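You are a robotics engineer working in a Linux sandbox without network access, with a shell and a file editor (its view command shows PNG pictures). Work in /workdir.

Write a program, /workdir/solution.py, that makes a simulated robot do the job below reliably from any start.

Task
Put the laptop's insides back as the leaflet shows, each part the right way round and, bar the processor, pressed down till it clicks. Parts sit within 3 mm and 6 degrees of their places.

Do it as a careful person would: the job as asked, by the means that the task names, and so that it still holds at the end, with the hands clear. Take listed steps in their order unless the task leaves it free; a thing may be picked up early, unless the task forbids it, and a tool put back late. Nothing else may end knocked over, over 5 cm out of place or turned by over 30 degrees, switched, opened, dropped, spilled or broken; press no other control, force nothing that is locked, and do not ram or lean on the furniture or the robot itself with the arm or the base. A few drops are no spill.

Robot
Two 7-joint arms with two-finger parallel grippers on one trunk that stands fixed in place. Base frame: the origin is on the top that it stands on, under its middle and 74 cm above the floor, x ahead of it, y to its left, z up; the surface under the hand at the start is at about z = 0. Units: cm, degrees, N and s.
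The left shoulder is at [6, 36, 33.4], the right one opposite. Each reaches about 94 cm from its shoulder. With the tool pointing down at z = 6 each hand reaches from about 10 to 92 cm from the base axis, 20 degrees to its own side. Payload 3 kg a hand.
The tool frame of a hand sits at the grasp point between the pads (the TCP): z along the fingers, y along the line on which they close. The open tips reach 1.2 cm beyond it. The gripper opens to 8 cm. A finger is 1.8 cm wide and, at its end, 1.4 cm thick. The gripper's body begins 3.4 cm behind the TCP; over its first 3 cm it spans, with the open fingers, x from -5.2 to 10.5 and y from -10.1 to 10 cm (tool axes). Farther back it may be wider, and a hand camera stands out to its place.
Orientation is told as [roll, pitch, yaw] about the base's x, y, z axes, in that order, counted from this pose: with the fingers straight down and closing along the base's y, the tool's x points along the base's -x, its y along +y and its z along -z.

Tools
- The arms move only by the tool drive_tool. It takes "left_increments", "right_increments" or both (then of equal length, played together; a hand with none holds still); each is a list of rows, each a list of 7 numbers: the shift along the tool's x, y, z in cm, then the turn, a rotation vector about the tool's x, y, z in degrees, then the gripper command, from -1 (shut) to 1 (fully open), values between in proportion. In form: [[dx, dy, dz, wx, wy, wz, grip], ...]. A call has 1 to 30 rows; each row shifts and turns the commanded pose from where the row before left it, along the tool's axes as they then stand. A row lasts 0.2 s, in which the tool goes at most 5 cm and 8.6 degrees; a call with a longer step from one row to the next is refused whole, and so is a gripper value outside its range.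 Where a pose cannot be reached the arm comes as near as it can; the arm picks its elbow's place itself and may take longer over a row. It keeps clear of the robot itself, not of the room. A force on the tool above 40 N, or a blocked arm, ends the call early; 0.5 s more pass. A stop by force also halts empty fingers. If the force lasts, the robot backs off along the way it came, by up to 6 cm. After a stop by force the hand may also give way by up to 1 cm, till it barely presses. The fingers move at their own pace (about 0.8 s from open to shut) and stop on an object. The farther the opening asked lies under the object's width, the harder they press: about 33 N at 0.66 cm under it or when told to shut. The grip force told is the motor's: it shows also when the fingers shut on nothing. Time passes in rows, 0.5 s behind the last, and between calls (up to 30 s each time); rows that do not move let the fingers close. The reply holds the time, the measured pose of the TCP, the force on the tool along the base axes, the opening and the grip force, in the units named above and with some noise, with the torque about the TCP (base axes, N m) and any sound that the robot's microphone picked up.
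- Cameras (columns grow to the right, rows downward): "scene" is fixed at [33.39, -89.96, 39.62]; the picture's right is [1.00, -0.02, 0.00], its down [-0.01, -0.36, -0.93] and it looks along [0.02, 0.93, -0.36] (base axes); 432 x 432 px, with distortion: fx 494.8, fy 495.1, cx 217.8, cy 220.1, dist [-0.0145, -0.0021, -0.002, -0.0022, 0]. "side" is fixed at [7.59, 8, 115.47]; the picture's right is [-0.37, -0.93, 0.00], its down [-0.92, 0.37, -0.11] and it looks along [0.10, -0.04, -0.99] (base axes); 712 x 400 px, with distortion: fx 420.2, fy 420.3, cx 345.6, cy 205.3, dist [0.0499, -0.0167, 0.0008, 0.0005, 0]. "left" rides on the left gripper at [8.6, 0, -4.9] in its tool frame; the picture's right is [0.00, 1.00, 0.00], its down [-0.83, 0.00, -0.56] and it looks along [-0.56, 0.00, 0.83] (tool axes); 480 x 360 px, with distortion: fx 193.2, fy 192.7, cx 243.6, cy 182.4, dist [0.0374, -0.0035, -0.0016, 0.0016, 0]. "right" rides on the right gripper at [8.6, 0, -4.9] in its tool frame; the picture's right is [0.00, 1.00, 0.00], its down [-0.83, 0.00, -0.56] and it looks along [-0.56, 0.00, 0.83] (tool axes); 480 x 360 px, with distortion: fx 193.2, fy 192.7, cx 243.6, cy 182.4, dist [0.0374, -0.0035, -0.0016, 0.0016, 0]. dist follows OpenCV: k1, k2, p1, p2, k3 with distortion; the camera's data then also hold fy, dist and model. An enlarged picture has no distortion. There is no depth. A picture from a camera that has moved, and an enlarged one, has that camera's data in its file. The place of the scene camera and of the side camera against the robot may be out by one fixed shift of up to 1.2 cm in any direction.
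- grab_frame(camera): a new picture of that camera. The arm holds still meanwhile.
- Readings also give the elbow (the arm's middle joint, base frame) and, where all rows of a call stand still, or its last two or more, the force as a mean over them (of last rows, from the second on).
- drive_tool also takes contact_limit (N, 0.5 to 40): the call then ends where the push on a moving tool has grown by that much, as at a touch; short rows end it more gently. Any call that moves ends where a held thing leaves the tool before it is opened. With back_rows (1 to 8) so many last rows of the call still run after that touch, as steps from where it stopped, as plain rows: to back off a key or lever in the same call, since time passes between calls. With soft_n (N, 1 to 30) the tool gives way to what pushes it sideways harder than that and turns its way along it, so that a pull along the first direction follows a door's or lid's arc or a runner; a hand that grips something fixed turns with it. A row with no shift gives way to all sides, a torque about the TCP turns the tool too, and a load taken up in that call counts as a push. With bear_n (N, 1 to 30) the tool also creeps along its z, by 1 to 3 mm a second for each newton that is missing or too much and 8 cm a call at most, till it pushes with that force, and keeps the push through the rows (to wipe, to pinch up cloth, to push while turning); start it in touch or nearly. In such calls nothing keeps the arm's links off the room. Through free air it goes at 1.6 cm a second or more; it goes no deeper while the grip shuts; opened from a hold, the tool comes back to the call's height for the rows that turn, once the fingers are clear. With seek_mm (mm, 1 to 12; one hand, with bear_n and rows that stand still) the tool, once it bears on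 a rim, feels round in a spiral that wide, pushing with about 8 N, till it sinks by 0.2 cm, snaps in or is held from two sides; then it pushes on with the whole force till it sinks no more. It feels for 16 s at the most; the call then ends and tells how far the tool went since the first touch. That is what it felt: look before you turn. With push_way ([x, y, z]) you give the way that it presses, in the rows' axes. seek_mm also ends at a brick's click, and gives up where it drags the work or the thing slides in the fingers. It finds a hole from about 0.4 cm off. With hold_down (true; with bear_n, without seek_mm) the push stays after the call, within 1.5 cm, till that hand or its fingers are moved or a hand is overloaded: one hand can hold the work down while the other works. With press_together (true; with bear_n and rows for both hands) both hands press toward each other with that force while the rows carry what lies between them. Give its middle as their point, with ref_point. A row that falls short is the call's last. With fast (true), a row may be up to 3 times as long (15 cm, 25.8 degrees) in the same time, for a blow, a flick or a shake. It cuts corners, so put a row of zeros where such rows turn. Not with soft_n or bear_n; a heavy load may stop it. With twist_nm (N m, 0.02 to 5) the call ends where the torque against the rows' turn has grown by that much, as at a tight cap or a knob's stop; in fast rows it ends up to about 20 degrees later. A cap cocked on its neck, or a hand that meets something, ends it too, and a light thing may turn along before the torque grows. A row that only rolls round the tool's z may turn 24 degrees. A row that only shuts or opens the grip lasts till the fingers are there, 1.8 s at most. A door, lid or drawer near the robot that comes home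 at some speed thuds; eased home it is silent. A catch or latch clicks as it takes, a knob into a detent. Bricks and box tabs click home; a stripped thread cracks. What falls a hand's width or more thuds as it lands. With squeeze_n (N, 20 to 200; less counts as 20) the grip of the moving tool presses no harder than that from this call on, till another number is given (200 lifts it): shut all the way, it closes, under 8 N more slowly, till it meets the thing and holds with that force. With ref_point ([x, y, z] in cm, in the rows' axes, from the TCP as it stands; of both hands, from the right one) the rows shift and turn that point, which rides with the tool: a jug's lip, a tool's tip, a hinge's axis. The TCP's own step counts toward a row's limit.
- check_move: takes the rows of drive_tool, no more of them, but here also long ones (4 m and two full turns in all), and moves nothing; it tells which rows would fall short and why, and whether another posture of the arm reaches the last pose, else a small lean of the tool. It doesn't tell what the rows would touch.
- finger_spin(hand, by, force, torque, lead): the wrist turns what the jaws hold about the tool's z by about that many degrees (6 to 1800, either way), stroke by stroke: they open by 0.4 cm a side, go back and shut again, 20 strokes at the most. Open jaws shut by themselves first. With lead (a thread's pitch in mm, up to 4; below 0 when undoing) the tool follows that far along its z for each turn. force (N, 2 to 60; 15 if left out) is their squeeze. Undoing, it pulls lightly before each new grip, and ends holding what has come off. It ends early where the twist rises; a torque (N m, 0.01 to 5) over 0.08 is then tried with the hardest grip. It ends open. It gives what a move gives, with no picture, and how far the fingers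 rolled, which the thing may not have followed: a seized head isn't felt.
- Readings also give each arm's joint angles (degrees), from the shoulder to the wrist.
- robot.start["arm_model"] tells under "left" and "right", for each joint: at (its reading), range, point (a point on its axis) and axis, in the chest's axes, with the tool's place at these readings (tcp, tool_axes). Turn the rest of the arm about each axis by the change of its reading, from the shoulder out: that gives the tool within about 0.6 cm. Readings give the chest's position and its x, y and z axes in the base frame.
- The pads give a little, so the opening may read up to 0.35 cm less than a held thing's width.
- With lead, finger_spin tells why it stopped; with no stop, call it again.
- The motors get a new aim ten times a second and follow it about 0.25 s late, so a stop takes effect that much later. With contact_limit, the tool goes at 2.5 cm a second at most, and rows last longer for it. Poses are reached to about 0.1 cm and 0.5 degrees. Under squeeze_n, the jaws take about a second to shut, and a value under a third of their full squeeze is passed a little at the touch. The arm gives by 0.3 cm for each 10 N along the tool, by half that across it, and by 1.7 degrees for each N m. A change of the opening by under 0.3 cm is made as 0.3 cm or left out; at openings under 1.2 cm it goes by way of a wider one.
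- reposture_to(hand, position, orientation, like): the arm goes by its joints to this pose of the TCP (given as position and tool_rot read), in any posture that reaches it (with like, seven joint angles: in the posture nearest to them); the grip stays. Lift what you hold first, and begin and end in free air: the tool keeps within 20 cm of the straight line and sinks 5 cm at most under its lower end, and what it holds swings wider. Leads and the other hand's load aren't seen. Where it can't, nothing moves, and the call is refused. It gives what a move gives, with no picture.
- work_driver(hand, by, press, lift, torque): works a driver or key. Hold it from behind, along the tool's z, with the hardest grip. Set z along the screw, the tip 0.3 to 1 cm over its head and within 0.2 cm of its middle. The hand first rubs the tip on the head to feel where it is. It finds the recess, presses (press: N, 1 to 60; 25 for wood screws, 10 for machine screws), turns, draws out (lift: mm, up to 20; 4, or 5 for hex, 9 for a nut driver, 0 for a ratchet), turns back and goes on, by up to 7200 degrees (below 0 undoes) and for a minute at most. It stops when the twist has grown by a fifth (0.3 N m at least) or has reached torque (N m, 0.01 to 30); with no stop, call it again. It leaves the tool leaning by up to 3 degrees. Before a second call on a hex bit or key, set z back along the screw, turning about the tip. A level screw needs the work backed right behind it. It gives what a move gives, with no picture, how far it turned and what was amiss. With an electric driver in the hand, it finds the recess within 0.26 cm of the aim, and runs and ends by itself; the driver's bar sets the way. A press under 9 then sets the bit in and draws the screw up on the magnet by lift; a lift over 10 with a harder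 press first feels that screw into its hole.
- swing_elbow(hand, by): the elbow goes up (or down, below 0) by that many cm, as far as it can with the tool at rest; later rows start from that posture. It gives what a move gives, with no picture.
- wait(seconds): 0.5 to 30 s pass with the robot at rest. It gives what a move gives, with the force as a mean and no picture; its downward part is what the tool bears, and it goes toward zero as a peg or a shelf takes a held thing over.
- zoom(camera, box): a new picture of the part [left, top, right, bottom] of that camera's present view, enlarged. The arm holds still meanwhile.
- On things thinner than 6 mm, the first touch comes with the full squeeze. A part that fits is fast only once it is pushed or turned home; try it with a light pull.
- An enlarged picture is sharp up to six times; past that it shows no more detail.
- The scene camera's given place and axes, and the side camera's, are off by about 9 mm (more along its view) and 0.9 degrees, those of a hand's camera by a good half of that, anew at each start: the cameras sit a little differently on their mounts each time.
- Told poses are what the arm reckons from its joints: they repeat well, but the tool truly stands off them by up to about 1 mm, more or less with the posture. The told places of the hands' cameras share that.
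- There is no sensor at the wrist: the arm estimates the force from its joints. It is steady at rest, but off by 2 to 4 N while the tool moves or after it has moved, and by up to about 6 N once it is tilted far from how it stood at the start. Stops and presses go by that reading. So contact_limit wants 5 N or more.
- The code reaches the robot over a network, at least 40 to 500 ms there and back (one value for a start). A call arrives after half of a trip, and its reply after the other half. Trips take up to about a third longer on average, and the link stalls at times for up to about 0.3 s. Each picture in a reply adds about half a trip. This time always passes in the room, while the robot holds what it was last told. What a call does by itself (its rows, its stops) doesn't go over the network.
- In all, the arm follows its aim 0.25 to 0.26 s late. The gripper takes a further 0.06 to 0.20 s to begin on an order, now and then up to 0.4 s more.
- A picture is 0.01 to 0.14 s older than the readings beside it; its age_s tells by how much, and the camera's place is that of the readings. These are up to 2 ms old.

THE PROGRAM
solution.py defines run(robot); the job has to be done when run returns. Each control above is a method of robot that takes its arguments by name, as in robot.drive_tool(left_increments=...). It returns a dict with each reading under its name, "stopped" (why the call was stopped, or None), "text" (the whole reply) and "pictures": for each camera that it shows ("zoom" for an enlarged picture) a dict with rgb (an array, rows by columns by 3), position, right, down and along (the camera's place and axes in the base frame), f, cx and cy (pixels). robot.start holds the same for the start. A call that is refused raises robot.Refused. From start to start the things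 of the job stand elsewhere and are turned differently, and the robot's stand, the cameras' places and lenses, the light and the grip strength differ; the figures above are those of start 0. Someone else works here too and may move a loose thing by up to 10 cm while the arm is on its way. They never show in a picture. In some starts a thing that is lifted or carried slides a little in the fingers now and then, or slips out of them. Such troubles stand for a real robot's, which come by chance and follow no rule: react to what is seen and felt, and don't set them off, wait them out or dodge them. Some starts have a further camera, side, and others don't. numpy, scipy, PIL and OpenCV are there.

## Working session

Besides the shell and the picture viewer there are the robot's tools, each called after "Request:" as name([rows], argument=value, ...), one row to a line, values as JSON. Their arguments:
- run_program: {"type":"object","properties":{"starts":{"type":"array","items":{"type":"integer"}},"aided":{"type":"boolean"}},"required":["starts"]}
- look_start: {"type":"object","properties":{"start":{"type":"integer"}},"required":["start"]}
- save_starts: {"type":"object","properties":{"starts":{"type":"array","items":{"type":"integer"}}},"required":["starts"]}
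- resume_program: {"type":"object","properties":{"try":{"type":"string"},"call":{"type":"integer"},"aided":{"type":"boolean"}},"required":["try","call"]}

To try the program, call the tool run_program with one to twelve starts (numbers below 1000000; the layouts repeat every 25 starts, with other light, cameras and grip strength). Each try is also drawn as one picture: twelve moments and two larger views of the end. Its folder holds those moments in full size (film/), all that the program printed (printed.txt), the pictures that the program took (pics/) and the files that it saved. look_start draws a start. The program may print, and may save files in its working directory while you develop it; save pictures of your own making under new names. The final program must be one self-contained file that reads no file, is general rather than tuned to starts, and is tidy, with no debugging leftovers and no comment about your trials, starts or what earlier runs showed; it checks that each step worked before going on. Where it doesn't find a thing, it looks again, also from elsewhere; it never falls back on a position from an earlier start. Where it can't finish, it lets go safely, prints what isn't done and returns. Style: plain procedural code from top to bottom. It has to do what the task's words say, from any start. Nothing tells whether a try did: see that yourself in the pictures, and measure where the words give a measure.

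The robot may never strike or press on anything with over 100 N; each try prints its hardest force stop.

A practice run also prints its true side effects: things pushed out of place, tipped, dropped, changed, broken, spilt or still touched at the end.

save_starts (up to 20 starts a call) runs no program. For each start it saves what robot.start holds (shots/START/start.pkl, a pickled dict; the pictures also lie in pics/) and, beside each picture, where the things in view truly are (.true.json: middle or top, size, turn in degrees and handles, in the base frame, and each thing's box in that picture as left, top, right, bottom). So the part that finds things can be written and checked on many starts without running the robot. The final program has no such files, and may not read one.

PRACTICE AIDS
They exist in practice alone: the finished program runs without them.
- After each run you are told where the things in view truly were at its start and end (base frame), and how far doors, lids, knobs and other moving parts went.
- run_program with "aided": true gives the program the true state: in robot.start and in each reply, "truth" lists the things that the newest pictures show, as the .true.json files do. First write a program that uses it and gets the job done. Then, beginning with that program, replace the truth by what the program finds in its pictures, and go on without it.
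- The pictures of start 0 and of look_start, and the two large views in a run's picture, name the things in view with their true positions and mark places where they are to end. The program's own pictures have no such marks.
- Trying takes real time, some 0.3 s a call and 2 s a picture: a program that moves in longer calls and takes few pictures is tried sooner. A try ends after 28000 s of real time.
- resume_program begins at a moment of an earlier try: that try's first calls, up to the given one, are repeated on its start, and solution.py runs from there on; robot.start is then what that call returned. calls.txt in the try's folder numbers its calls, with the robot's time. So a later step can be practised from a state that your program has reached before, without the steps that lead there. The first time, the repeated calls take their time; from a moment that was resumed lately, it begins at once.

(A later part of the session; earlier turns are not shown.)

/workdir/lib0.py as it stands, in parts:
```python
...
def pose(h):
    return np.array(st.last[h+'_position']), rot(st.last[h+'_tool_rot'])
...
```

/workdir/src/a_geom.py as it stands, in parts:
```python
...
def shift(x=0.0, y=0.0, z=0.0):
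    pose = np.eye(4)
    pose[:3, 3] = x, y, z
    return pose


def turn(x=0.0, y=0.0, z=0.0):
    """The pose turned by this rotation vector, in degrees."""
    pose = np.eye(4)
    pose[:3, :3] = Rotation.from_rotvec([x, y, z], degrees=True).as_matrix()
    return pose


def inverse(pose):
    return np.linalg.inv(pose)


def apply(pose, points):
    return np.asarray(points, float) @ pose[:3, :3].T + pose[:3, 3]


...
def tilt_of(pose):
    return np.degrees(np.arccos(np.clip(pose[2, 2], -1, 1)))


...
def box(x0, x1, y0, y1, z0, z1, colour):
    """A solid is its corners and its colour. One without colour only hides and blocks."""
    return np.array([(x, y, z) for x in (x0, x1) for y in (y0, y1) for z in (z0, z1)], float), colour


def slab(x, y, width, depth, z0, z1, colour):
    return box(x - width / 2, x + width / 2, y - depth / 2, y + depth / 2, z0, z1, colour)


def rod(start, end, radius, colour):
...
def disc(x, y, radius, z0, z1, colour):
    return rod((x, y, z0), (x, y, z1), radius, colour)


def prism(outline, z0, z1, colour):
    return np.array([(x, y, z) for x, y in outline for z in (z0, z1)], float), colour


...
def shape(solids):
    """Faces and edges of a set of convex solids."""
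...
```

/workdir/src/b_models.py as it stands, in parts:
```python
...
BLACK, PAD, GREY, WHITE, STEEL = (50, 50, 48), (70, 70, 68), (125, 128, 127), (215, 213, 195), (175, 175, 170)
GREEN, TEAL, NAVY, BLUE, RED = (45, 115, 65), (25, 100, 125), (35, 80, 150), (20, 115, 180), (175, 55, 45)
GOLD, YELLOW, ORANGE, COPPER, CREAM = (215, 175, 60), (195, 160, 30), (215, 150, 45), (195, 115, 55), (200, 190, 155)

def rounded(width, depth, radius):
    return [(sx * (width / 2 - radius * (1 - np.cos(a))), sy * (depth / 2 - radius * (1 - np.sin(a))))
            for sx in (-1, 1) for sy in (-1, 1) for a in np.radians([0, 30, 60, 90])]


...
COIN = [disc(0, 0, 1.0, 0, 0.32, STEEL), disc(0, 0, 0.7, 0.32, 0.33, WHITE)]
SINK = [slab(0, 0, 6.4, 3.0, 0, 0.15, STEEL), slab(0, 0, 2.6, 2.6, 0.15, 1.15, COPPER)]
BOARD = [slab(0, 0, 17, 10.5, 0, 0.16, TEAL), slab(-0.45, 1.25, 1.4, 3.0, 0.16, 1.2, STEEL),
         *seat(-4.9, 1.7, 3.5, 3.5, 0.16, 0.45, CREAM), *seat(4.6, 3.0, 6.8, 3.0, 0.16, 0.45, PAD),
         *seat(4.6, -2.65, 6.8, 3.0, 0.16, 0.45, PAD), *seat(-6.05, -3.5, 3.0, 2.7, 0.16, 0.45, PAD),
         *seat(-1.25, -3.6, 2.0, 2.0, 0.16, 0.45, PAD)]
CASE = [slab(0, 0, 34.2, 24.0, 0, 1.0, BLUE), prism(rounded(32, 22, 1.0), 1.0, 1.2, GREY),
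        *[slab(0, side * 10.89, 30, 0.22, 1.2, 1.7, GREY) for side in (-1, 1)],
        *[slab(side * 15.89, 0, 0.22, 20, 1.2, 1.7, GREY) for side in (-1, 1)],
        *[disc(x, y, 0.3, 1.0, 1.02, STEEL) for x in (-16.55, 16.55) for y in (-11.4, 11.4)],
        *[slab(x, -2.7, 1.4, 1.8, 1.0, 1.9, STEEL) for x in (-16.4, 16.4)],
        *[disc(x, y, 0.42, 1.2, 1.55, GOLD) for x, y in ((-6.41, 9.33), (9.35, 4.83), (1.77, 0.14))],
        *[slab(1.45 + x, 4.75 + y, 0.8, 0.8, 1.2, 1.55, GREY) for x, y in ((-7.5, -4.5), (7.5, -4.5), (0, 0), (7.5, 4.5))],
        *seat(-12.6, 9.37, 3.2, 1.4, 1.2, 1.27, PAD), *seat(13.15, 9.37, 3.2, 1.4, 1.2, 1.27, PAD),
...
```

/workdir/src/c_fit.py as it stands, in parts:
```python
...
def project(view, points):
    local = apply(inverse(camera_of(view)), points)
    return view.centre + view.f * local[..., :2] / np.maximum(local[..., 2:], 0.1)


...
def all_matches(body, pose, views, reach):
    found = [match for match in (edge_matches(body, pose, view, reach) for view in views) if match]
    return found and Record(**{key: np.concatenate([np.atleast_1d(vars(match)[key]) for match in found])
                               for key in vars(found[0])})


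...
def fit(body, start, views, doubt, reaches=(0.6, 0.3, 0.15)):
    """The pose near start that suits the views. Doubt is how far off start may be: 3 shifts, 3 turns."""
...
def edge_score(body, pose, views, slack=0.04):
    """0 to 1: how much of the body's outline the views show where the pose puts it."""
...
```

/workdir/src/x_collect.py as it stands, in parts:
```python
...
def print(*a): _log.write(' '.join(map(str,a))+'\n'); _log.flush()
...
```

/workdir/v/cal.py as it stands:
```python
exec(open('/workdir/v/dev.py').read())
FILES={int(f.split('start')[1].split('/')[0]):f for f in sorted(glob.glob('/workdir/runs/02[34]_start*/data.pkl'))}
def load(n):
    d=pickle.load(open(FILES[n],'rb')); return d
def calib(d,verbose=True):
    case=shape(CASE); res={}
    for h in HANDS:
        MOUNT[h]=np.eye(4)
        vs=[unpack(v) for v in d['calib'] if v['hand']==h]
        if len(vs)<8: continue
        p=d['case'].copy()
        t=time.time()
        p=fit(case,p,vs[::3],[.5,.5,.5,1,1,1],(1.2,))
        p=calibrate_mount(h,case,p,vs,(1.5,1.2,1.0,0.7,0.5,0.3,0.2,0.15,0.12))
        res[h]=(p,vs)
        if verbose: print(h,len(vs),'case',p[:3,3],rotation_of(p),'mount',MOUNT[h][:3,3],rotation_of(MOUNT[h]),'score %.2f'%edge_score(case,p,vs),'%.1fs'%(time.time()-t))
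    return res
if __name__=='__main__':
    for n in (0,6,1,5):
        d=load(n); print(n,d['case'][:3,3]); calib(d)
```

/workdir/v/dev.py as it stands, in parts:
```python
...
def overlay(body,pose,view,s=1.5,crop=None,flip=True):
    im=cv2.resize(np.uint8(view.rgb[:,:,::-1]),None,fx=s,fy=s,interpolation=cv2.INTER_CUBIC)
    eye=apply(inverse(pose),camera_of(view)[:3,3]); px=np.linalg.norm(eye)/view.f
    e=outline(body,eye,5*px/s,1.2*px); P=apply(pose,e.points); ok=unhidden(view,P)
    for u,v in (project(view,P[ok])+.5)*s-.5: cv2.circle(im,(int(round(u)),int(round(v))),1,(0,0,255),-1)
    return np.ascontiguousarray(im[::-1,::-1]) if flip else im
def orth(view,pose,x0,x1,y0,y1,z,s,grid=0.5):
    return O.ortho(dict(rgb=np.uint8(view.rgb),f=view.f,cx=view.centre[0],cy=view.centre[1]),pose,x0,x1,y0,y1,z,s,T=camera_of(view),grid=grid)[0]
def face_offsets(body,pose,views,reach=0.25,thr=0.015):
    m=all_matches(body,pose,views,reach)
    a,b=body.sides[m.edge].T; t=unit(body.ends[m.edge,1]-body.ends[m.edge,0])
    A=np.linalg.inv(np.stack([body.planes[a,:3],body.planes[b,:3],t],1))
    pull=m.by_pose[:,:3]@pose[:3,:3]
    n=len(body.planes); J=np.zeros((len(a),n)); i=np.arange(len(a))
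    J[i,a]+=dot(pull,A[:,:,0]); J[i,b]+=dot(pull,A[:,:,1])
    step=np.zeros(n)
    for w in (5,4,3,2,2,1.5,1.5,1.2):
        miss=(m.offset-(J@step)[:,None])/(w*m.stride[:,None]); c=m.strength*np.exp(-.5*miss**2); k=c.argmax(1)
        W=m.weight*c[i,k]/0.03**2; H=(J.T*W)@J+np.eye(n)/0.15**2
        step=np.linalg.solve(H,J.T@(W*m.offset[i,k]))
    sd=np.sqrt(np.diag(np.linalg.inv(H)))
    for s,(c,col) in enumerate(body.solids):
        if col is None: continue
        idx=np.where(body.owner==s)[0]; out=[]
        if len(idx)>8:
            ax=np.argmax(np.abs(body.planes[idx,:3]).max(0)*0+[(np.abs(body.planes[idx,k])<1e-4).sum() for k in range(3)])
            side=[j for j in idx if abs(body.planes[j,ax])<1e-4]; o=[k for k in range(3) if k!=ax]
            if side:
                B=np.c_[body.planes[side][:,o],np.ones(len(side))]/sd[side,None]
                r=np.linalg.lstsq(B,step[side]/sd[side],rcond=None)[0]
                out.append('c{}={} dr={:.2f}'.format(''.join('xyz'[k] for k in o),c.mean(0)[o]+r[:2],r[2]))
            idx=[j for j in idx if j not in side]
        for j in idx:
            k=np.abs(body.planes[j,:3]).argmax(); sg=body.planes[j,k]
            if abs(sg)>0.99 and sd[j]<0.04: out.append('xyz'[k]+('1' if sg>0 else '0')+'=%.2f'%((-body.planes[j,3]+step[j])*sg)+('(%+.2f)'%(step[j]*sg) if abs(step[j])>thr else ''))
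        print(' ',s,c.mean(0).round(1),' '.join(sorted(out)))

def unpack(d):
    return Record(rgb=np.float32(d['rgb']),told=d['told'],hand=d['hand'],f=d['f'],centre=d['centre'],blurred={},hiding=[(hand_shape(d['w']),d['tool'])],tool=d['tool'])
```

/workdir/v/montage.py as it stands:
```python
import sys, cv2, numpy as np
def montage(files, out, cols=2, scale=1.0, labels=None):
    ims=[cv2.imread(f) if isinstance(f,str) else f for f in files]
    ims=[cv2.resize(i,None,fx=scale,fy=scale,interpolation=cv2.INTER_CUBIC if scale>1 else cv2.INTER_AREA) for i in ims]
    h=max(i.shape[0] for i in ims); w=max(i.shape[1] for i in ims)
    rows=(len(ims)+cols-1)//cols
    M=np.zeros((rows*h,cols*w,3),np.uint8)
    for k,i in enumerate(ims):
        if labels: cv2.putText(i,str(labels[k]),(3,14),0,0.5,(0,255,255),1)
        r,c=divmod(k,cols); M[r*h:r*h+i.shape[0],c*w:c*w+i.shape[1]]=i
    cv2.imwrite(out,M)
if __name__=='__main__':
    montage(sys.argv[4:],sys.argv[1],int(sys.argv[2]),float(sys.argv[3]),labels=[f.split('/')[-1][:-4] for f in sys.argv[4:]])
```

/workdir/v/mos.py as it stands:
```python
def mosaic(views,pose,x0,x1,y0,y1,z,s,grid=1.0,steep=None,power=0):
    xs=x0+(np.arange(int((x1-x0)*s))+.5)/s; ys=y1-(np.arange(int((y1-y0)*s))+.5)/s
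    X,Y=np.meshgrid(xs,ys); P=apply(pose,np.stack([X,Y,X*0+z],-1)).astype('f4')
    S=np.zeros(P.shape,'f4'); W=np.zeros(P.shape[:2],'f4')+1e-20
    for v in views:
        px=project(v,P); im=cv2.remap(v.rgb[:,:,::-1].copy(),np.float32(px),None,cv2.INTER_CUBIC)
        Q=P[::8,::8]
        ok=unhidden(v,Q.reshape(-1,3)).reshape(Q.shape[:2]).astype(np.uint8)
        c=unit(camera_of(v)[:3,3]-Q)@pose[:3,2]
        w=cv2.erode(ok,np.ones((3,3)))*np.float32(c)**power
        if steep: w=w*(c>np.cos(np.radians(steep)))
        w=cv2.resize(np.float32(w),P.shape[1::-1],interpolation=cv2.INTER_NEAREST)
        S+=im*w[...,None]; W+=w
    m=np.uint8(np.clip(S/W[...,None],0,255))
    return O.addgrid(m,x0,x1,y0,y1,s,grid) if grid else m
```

```bash
cd /workdir; python3 - <<'P'
s=open('src/b_models.py').read()
s=s.replace("slab(0, 0, 34.2, 24.0, 0, 1.0, BLUE), prism(rounded(32, 22, 1.0), 1.0, 1.2, GREY)","slab(0, 0, 34.4, 23.9, 0, 0.92, BLUE), prism(rounded(32, 22, 1.0), 0.92, 1.2, GREY)")
s=s.replace("disc(x, y, 0.3, 1.0, 1.02, STEEL) for x in (-16.55, 16.55) for y in (-11.4, 11.4)","disc(x, y, 0.3, 0.92, 1.02, STEEL) for x in (-16.6, 16.6) for y in (-11.38, 11.38)")
s=s.replace("slab(x, -2.7, 1.4, 1.8, 1.0, 1.9, STEEL) for x in (-16.4, 16.4)","slab(x, -2.7, 1.4, 1.8, 0.92, 1.9, STEEL) for x in (-16.37, 16.37)")
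s=s.replace("0.42, 1.2, 1.55, GOLD","0.42, 1.2, 1.5, GOLD").replace("0.8, 0.8, 1.2, 1.55, GREY","0.8, 0.8, 1.2, 1.5, GREY")
open('src/b_models.py','w').write(s)
P
cat > v/parts.py <<'P'
exec(open('/workdir/v/cal.py').read().split("if __name__")[0]); exec(open('/workdir/v/mos.py').read())
MOUNTS=pickle.load(open('/workdir/v/mounts.pkl','rb'))
NAMES={'processor':'PROCESSOR','main board':'BOARD','cooling fan':'FAN','hard drive':'DRIVE','flat battery':'BATTERY','speaker':'SPEAKER','lid hinge':'HINGE','power jack':'JACK','port board':'PORTS','memory stick':'MEMORY','radio card':'RADIO','coin cell':'COIN','heat sink':'SINK'}
def fixed(v,n):
    u=unpack(v); u.told=u.told@MOUNTS[n][u.hand][0]; return u
def cases(name):
    for n in FILES:
        d=load(n)
        for t,vs in d['close']:
            if t['name']==name and vs: yield n,t,[fixed(v,n) for v in vs]
def tpose(t,body):
    c=(body.low+body.high)/2
    return shift(*t['centre'])@turn(z=t['yaw'])@shift(*-c)
P
cat > /tmp/a.py <<'P'
exec(open('/workdir/v/parts.py').read())
B=shape(BOARD); ims=[]
for n,t,vs in cases('main board'):
    p=fit(B,tpose(t,B),vs,[.5,.5,.5,5,5,2],(1.0,.6,.3,.15))
    print(n,t['centre'],t['yaw'],t['tilt'],p[:3,3],tilt_of(p),edge_score(B,p,vs))
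    if len(ims)<4 and n in (1,12): ims+=[overlay(B,p,v,1.6) for v in vs]
montage(ims,'v/m1.png',2)
P
python3 /tmp/a.py
```

```text
0 [55.4, 33.0, 1.4] -177.0 3 [55.35 33.05  0.42] 3.1998483546386476 0.5244492382307054
6 [48.7, 16.3, 1.7] 134.0 0 [48.68 16.34  0.72] 0.42355884231790025 0.5192974009401595
1 [33.4, 46.8, 1.0] -178.0 1 [33.28 46.85  0.02] 1.718643082715033 0.4399782576918813
10 [47.8, 42.8, 1.5] 11.0 5 [47.89 42.66  0.54] 5.164551125078302 0.4714872111116584
12 [46.7, 28.3, 2.2] 96.0 3 [46.76 28.43  1.21] 2.911082503610931 0.5044085807762718
14 [48.4, 19.7, 1.7] -83.0 0 [48.37 19.75  0.56] 0.3176253448828978 0.4145828490127043
21 [51.5, 27.8, 1.6] -118.0 5 [51.37 27.72  0.57] 4.950900583331634 0.47881272825351295
22 [51.6, 20.1, 1.6] -128.0 4 [51.52 20.2   0.54] 4.221837356987364 0.5598611337816212
23 [53.3, 16.0, 1.5] -126.0 4 [53.17 15.91  0.36] 3.778312087668284 0.4756048108264234
5 [45.9, 23.5, 1.7] -90.0 0 [45.92 23.43  0.73] 0.12204112037090895 0.5554107579531651
```

View /workdir/v/m1.png

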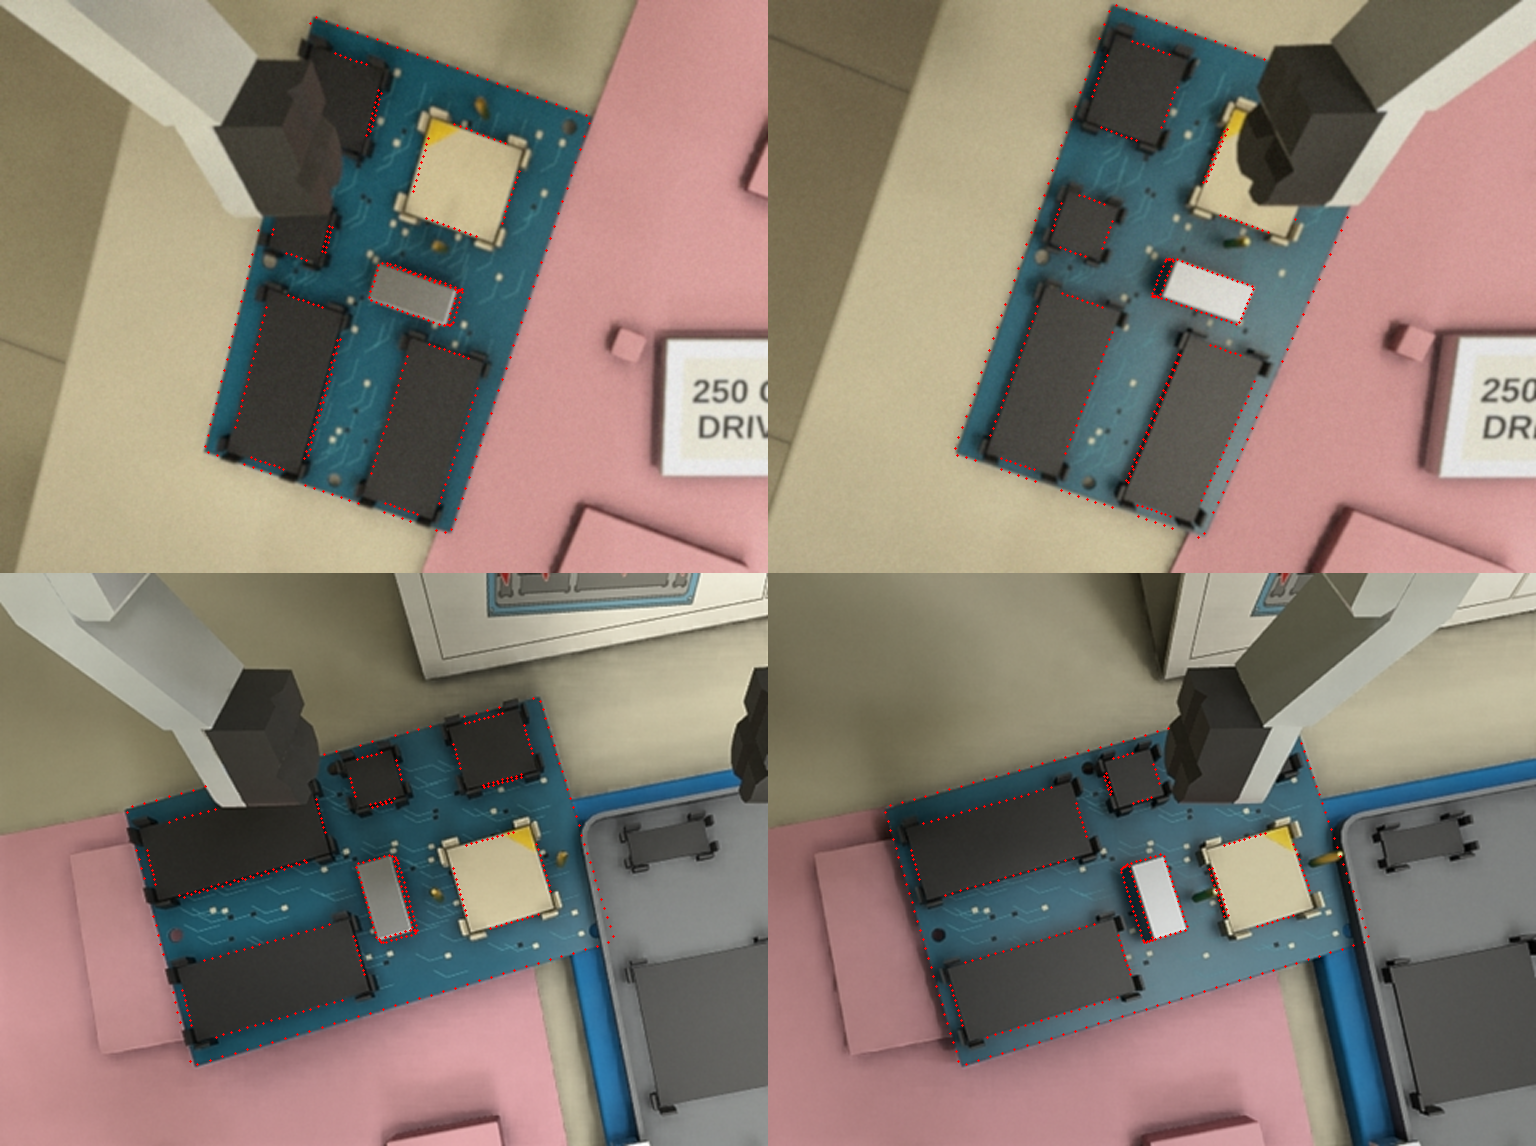

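```bash
cd /workdir; cat > /tmp/a.py <<'P'
exec(open('/workdir/v/parts.py').read())
ims=[];L=[]
for n,t,vs in cases('heat sink'):
    print(n,t)
    if n in (5,1,10,21): ims+=[np.uint8(v.rgb[::-1,::-1,::-1]) for v in vs]; L+=[n]*len(vs)
montage(ims,'v/m1.png',3,1.1,L)
P
python3 /tmp/a.py
```

```text
0 {'name': 'heat sink', 'centre': [36.2, 52.3, 1.0], 'size': [14.5, 3.0, 2.4], 'yaw': -142.0, 'tilt': 6, 'foot_top_z': [-1.0, 2.9]}
6 {'name': 'heat sink', 'centre': [16.8, 6.9, 1.1], 'size': [14.5, 3.0, 2.4], 'yaw': 16.0, 'tilt': 3, 'foot_top_z': [-0.4, 2.6]}
1 {'name': 'heat sink', 'centre': [15.0, 7.4, 0.9], 'size': [14.5, 3.0, 2.4], 'yaw': -133.0, 'tilt': 7, 'foot_top_z': [-1.2, 3.0]}
10 {'name': 'heat sink', 'centre': [18.0, 6.7, 1.2], 'size': [14.5, 3.0, 2.4], 'yaw': 8.0, 'tilt': 1, 'foot_top_z': [-0.2, 2.5]}
12 {'name': 'heat sink', 'centre': [18.1, 12.5, 1.2], 'size': [14.5, 3.0, 2.4], 'yaw': -38.0, 'tilt': 1, 'foot_top_z': [-0.2, 2.5]}
14 {'name': 'heat sink', 'centre': [32.8, 15.0, 1.3], 'size': [14.5, 3.0, 2.4], 'yaw': 62.0, 'tilt': 4, 'foot_top_z': [-0.4, 2.9]}
21 {'name': 'heat sink', 'centre': [21.7, -9.5, 1.5], 'size': [14.5, 3.0, 2.4], 'yaw': 48.0, 'tilt': 3, 'foot_top_z': [0.0, 3.0]}
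22 {'name': 'heat sink', 'centre': [13.0, 18.9, 0.9], 'size': [14.5, 3.0, 2.4], 'yaw': 138.0, 'tilt': 7, 'foot_top_z': [-1.2, 3.0]}
23 {'name': 'heat sink', 'centre': [23.2, 33.7, 0.9], 'size': [14.5, 3.0, 2.4], 'yaw': -42.0, 'tilt': 7, 'foot_top_z': [-1.2, 3.0]}
3 {'name': 'heat sink', 'centre': [16.2, 5.9, 0.9], 'size': [14.5, 3.0, 2.4], 'yaw': -54.0, 'tilt': 7, 'foot_top_z': [-1.2, 3.0]}
5 {'name': 'heat sink', 'centre': [20.0, 5.2, 1.4], 'size': [14.5, 3.0, 2.4], 'yaw': -73.0, 'tilt': 90, 'foot_top_z': [-0.5, 3.4]}
```

View /workdir/v/m1.png

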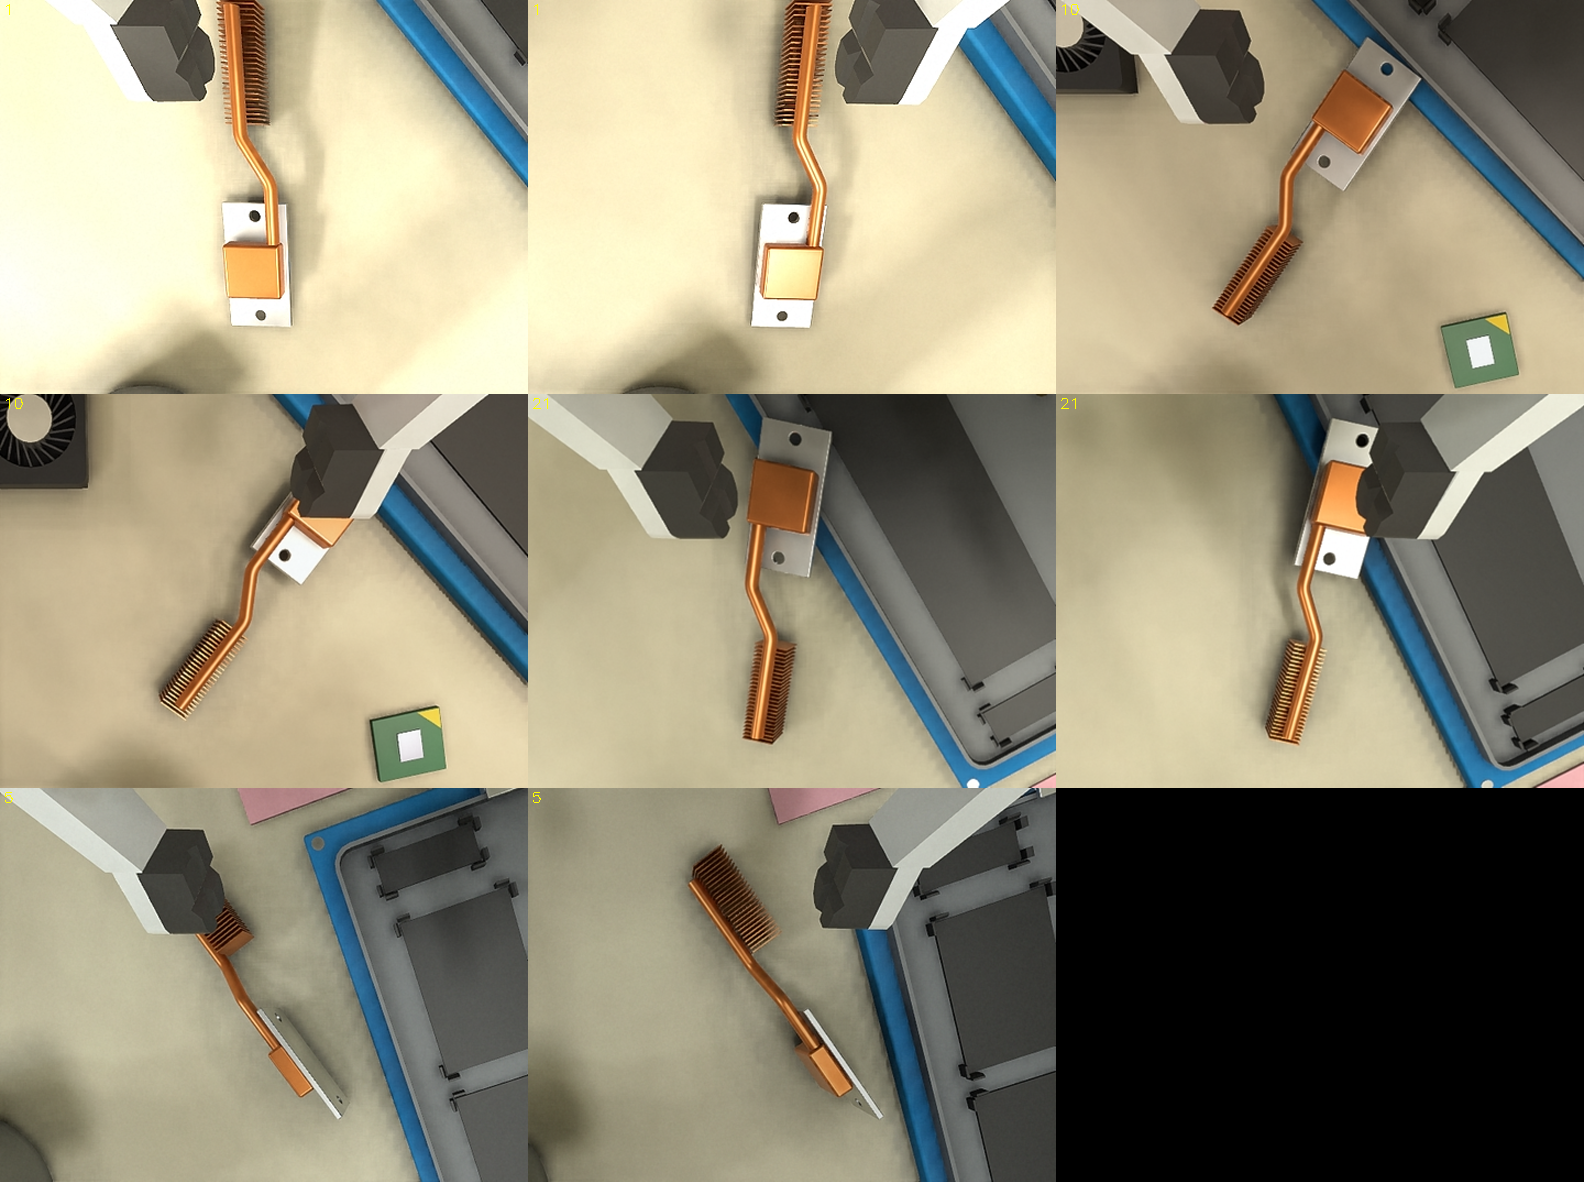

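```bash
cd /workdir; python3 - <<'P'
s=open('src/b_models.py').read()
a=s.index('SINK = ['); b=s.index('BOARD = ')
s=s[:a]+'''SINK = [slab(0, 0, 6.4, 3.0, 0, 0.2, STEEL), slab(0, 0, 2.6, 2.6, 0.2, 1.1, COPPER),
        rod((-1.3, 0.9, 0.65), (-3.6, 0.9, 0.65), 0.3, COPPER), rod((-3.6, 0.9, 0.65), (-6, -0.3, 0.85), 0.3, COPPER),
        rod((-6, -0.3, 0.85), (-11.2, -0.3, 0.85), 0.3, COPPER), box(-11.3, -6.6, -1.1, 0.5, -1.25, 0.7, FINS)]
'''+s[b:]
s=s.replace("GOLD, YELLOW,","FINS = (120, 65, 30)\nGOLD, YELLOW,")
open('src/b_models.py','w').write(s)
P
cat > /tmp/a.py <<'P'
exec(open('/workdir/v/parts.py').read())
B=shape(SINK); P=shape(SINK[:2]); ims=[]
for n,t,vs in cases('heat sink'):
    if n not in (10,5,12): continue
    p0=tpose(t,B)
    if n==5:
        c=(B.low+B.high)/2
        ps=[shift(*t['centre'])@turn(z=t['yaw']+dz)@turn(x=a)@shift(*-c) for a in (90,-90) for dz in (0,)]
        ps=[fit(B,q,vs,[.5,.5,.5,5,5,2],(1.0,.6,.3,.15)) for q in ps]; print([edge_score(B,q,vs) for q in ps])
        p=max(ps,key=lambda q:edge_score(B,q,vs)); p=fit(P,p,vs,[.5,.5,.5,5,5,2],(.3,.15))
        sg=np.sign(p[2,1]); 
        ims+=[orth(v,p@turn(x=90),-12,4,-2,2,0,60) for v in vs]
    else:
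        p=fit(P,p0,vs,[.5,.5,.5,3,3,2],(.6,.3,.15))
        ims+=[orth(v,p,-12,4,-2,2,0.7,60) for v in vs]
    print(n,apply(inverse(p),t['centre']),tilt_of(p)); face_offsets(P,p,vs)
montage(ims,'v/m1.png',1)
P
python3 /tmp/a.py
```

```text
10 [-4.16 -0.11 -0.05] 3.027576380267264
  0 [-0.   0.   0.1] x0=-3.05(+0.15) x1=3.18(-0.02) y0=-1.50 y1=1.51 z1=0.22(+0.02)
  1 [-0.   0.   0.7] x0=-1.27(+0.03) x1=1.30 y0=-1.32(-0.02) y1=1.27(-0.03) z0=0.54(+0.34) z1=1.10
12 [-4.09 -0.04 -0.01] 2.574315821772378
  0 [-0.   0.   0.1] x0=-3.02(+0.18) x1=3.25(+0.05) y0=-1.47(+0.03) y1=1.56(+0.06) z1=0.04(-0.16)
  1 [-0.   0.   0.7] x0=-1.19(+0.11) x1=1.30 y0=-1.23(+0.07) y1=1.26(-0.04) z1=1.14(+0.04)
[0.39545749190032153, 0.24240609682562952]
5 [-4.08 -0.21 -0.01] 90.3264569114737
  0 [-0.   0.   0.1] x0=-3.04(+0.16) x1=3.15(-0.05) y0=-1.52(-0.02) y1=1.45(-0.05) z0=-0.02(-0.02) z1=0.22(+0.02)
  1 [-0.   0.   0.7] x0=-1.15(+0.15) x1=1.30 y1=1.37(+0.07) z0=0.23(+0.03) z1=1.08(-0.02)
```

View /workdir/v/m1.png

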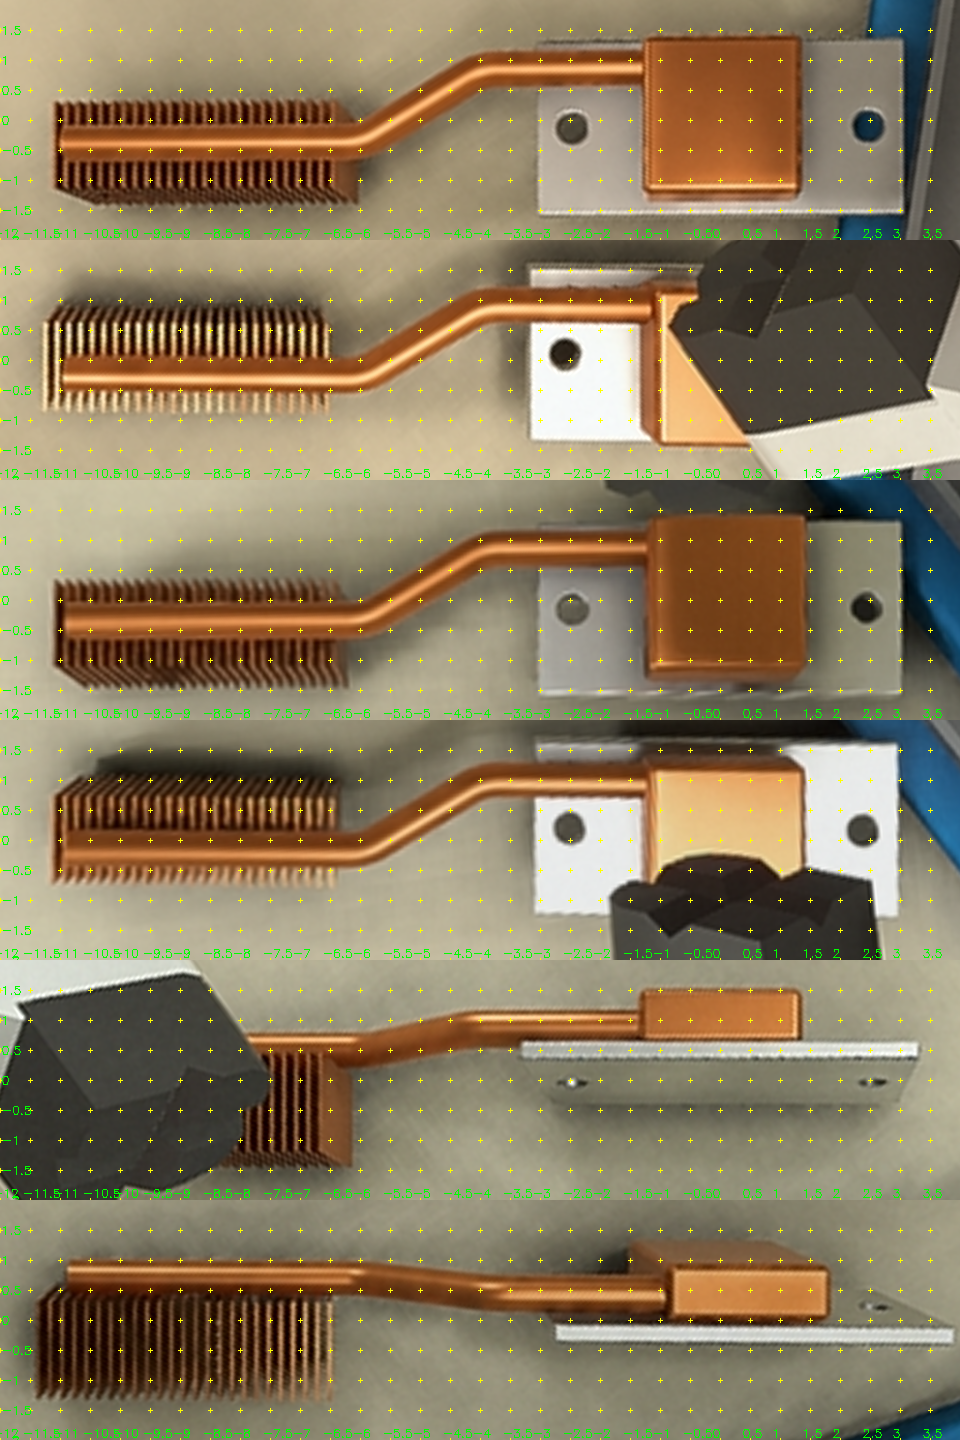

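```bash
cd /workdir; python3 - <<'P'
s=open('src/b_models.py').read()
a=s.index('SINK = ['); b=s.index('BOARD = ')
s=s[:a]+'''SINK = [slab(0, 0, 6.2, 3.0, 0, 0.22, STEEL), slab(0, 0, 2.56, 2.56, 0.22, 1.1, COPPER),
        rod((-1.3, 0.9, 0.65), (-3.95, 0.9, 0.65), 0.3, COPPER), rod((-3.85, 0.9, 0.65), (-6.05, -0.22, 0.65), 0.3, COPPER),
        rod((-5.95, -0.22, 0.65), (-11.0, -0.22, 0.65), 0.3, COPPER), box(-11.15, -6.55, -0.95, 0.5, -1.3, 0.45, FINS),
        disc(-2.5, 0, 0.26, 0.22, 0.23, HOLE), disc(2.5, 0, 0.26, 0.22, 0.23, HOLE)]
'''+s[b:]
s=s.replace("FINS = (120, 65, 30)","FINS, HOLE = (120, 65, 30), (95, 95, 85)")
s=s.replace("slab(-0.45, 1.25, 1.4, 3.0, 0.16, 1.2, STEEL),","slab(-0.45, 1.25, 1.4, 3.0, 0.16, 1.2, STEEL),\n         *[disc(-4.9 + x, 1.7, 0.15, 0.16, 1.8, GOLD) for x in (-2.5, 2.5)],")
open('src/b_models.py','w').write(s)
s=open('v/dev.py').read()
s=s.replace('''    m=all_matches(body,pose,views,reach)
    a,b=''','''    sets=pose if views is None else [(pose,views)]
    ms=[(all_matches(body,p,v,reach),p) for p,v in sets]
    for m,p in ms: m.pull=m.by_pose[:,:3]@p[:3,:3]
    m=Record(**{k:np.concatenate([vars(m)[k] for m,_ in ms]) for k in vars(ms[0][0])})
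    a,b=''').replace("pull=m.by_pose[:,:3]@pose[:3,:3]","pull=m.pull")
open('v/dev.py','w').write(s)
P
cat >> v/parts.py <<'P'
def best_fit(B,t,vs):
    if t['tilt']>60: starts=[shift(*t['centre'])@turn(z=t['yaw'])@turn(x=a,y=b)@shift(*-(B.low+B.high)/2) for a,b in ((90,0),(-90,0),(0,90),(0,-90))]
    elif t['tilt']<4: starts=[tpose(t,B)]
    else: starts=[shift(*t['centre'])@turn(z=t['yaw'])@turn(x=t['tilt']*np.cos(a),y=t['tilt']*np.sin(a))@shift(*-(B.low+B.high)/2) for a in np.arange(8)*np.pi/4]
    dt=1.0 if t['tilt']==0 else 2+t['tilt']/4
    ps=[fit(B,q,vs,[.15,.15,.15,dt,dt,2],(.4,.25,.15)) for q in starts]
    sc=[edge_score(B,p,vs) for p in ps]; k=int(np.argmax(sc)); return ps[k],sc[k]
P
cat > v/refine.py <<'P'
exec(open('/workdir/v/parts.py').read())
ims=[]
for name in sys.argv[1:]:
    B=shape(globals()[NAMES[name]]); sets=[]; E=[]
    for n,t,vs in cases(name):
        if t['tilt']>12 or (name=='processor' and n in (1,2,3,5,12)): continue
        p,sc=best_fit(B,t,vs); sets.append((p,vs,sc)); E.append(np.r_[apply(inverse(p),t['centre'])-(B.low+B.high)/2,sc])
    print(name,len(sets),'mean',np.mean(E,0),'sd',np.std(E,0))
    face_offsets(B,[s[:2] for s in sets],None,0.2)
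    for p,vs,sc in sets[1:3]:
        for v in vs:
            im=overlay(B,p,v,2.0,flip=False); px=project(v,apply(p,B.corners))*2; c=px.mean(0); r=np.abs(px-c).max()*1.15
            ims.append(cv2.warpAffine(im,np.array([[190/r,0,190-190/r*c[0]],[0,190/r,190-190/r*c[1]]]),(380,380),flags=cv2.INTER_CUBIC))
montage(ims,'v/m1.png',4)
P
python3 v/refine.py processor 'cooling fan' 'hard drive' 'flat battery'
```

```text
processor 4 mean [-0.03  0.03 -0.02  0.49] sd [0.03 0.04 0.08 0.03]
  0 [0.  0.  0.1] x0=-1.74 x1=1.74 y0=-1.75 y1=1.75 z0=0.03(+0.03) z1=0.26
  1 [-0.   0.   0.3] x0=-0.62(+0.18) x1=0.63(-0.17) y0=-0.79(-0.14) y1=0.78(+0.13) z0=0.28(+0.03) z1=0.34
  2 [-1.4 -1.4  0.3] x0=-1.70 y0=-1.70 z1=0.28(+0.02)
cooling fan 12 mean [-0.    0.04  0.09  0.42] sd [0.04 0.04 0.07 0.02]
  0 [-0.  -0.   0.5] cxy=[-0.  0.] dr=-0.00 z0=0.08(+0.08) z1=1.10
  1 [0.  2.4 1.1] x0=-2.51 x1=2.51 y0=2.04(-0.11) y1=2.75 z1=1.11
  2 [ 0.  -0.1  1.1] cxy=[ 0.   -0.28] dr=0.06 z1=1.03(-0.08)
hard drive 12 mean [-0.02 -0.01  0.07  0.58] sd [0.05 0.06 0.07 0.04]
  0 [0.  0.  0.4] x0=-3.89 x1=3.88(-0.02) y0=-2.68(+0.02) y1=2.69 z0=-0.06(-0.06) z1=0.78(-0.02)
  1 [-0.7  0.   0.8] x0=-3.21 x1=2.00(+0.20) y0=-2.00 y1=2.00 z1=0.86(+0.05)
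  2 [3.6 0.  0.8] x0=3.30 x1=3.91 y0=-1.78(+0.02) y1=1.78(-0.02) z1=0.82
flat battery 10 mean [ 0.03 -0.03  0.04  0.64] sd [0.06 0.07 0.03 0.08]
  0 [0.  0.  0.4] x0=-7.48(+0.02) x1=7.49 y0=-2.70 y1=2.68(-0.02) z0=0.08(+0.08) z1=0.90
  1 [-4.5  2.2  0.9] x0=-5.84(-0.04) x1=-3.20 y0=1.73(+0.03) y1=2.70 z1=0.93(+0.02)
```

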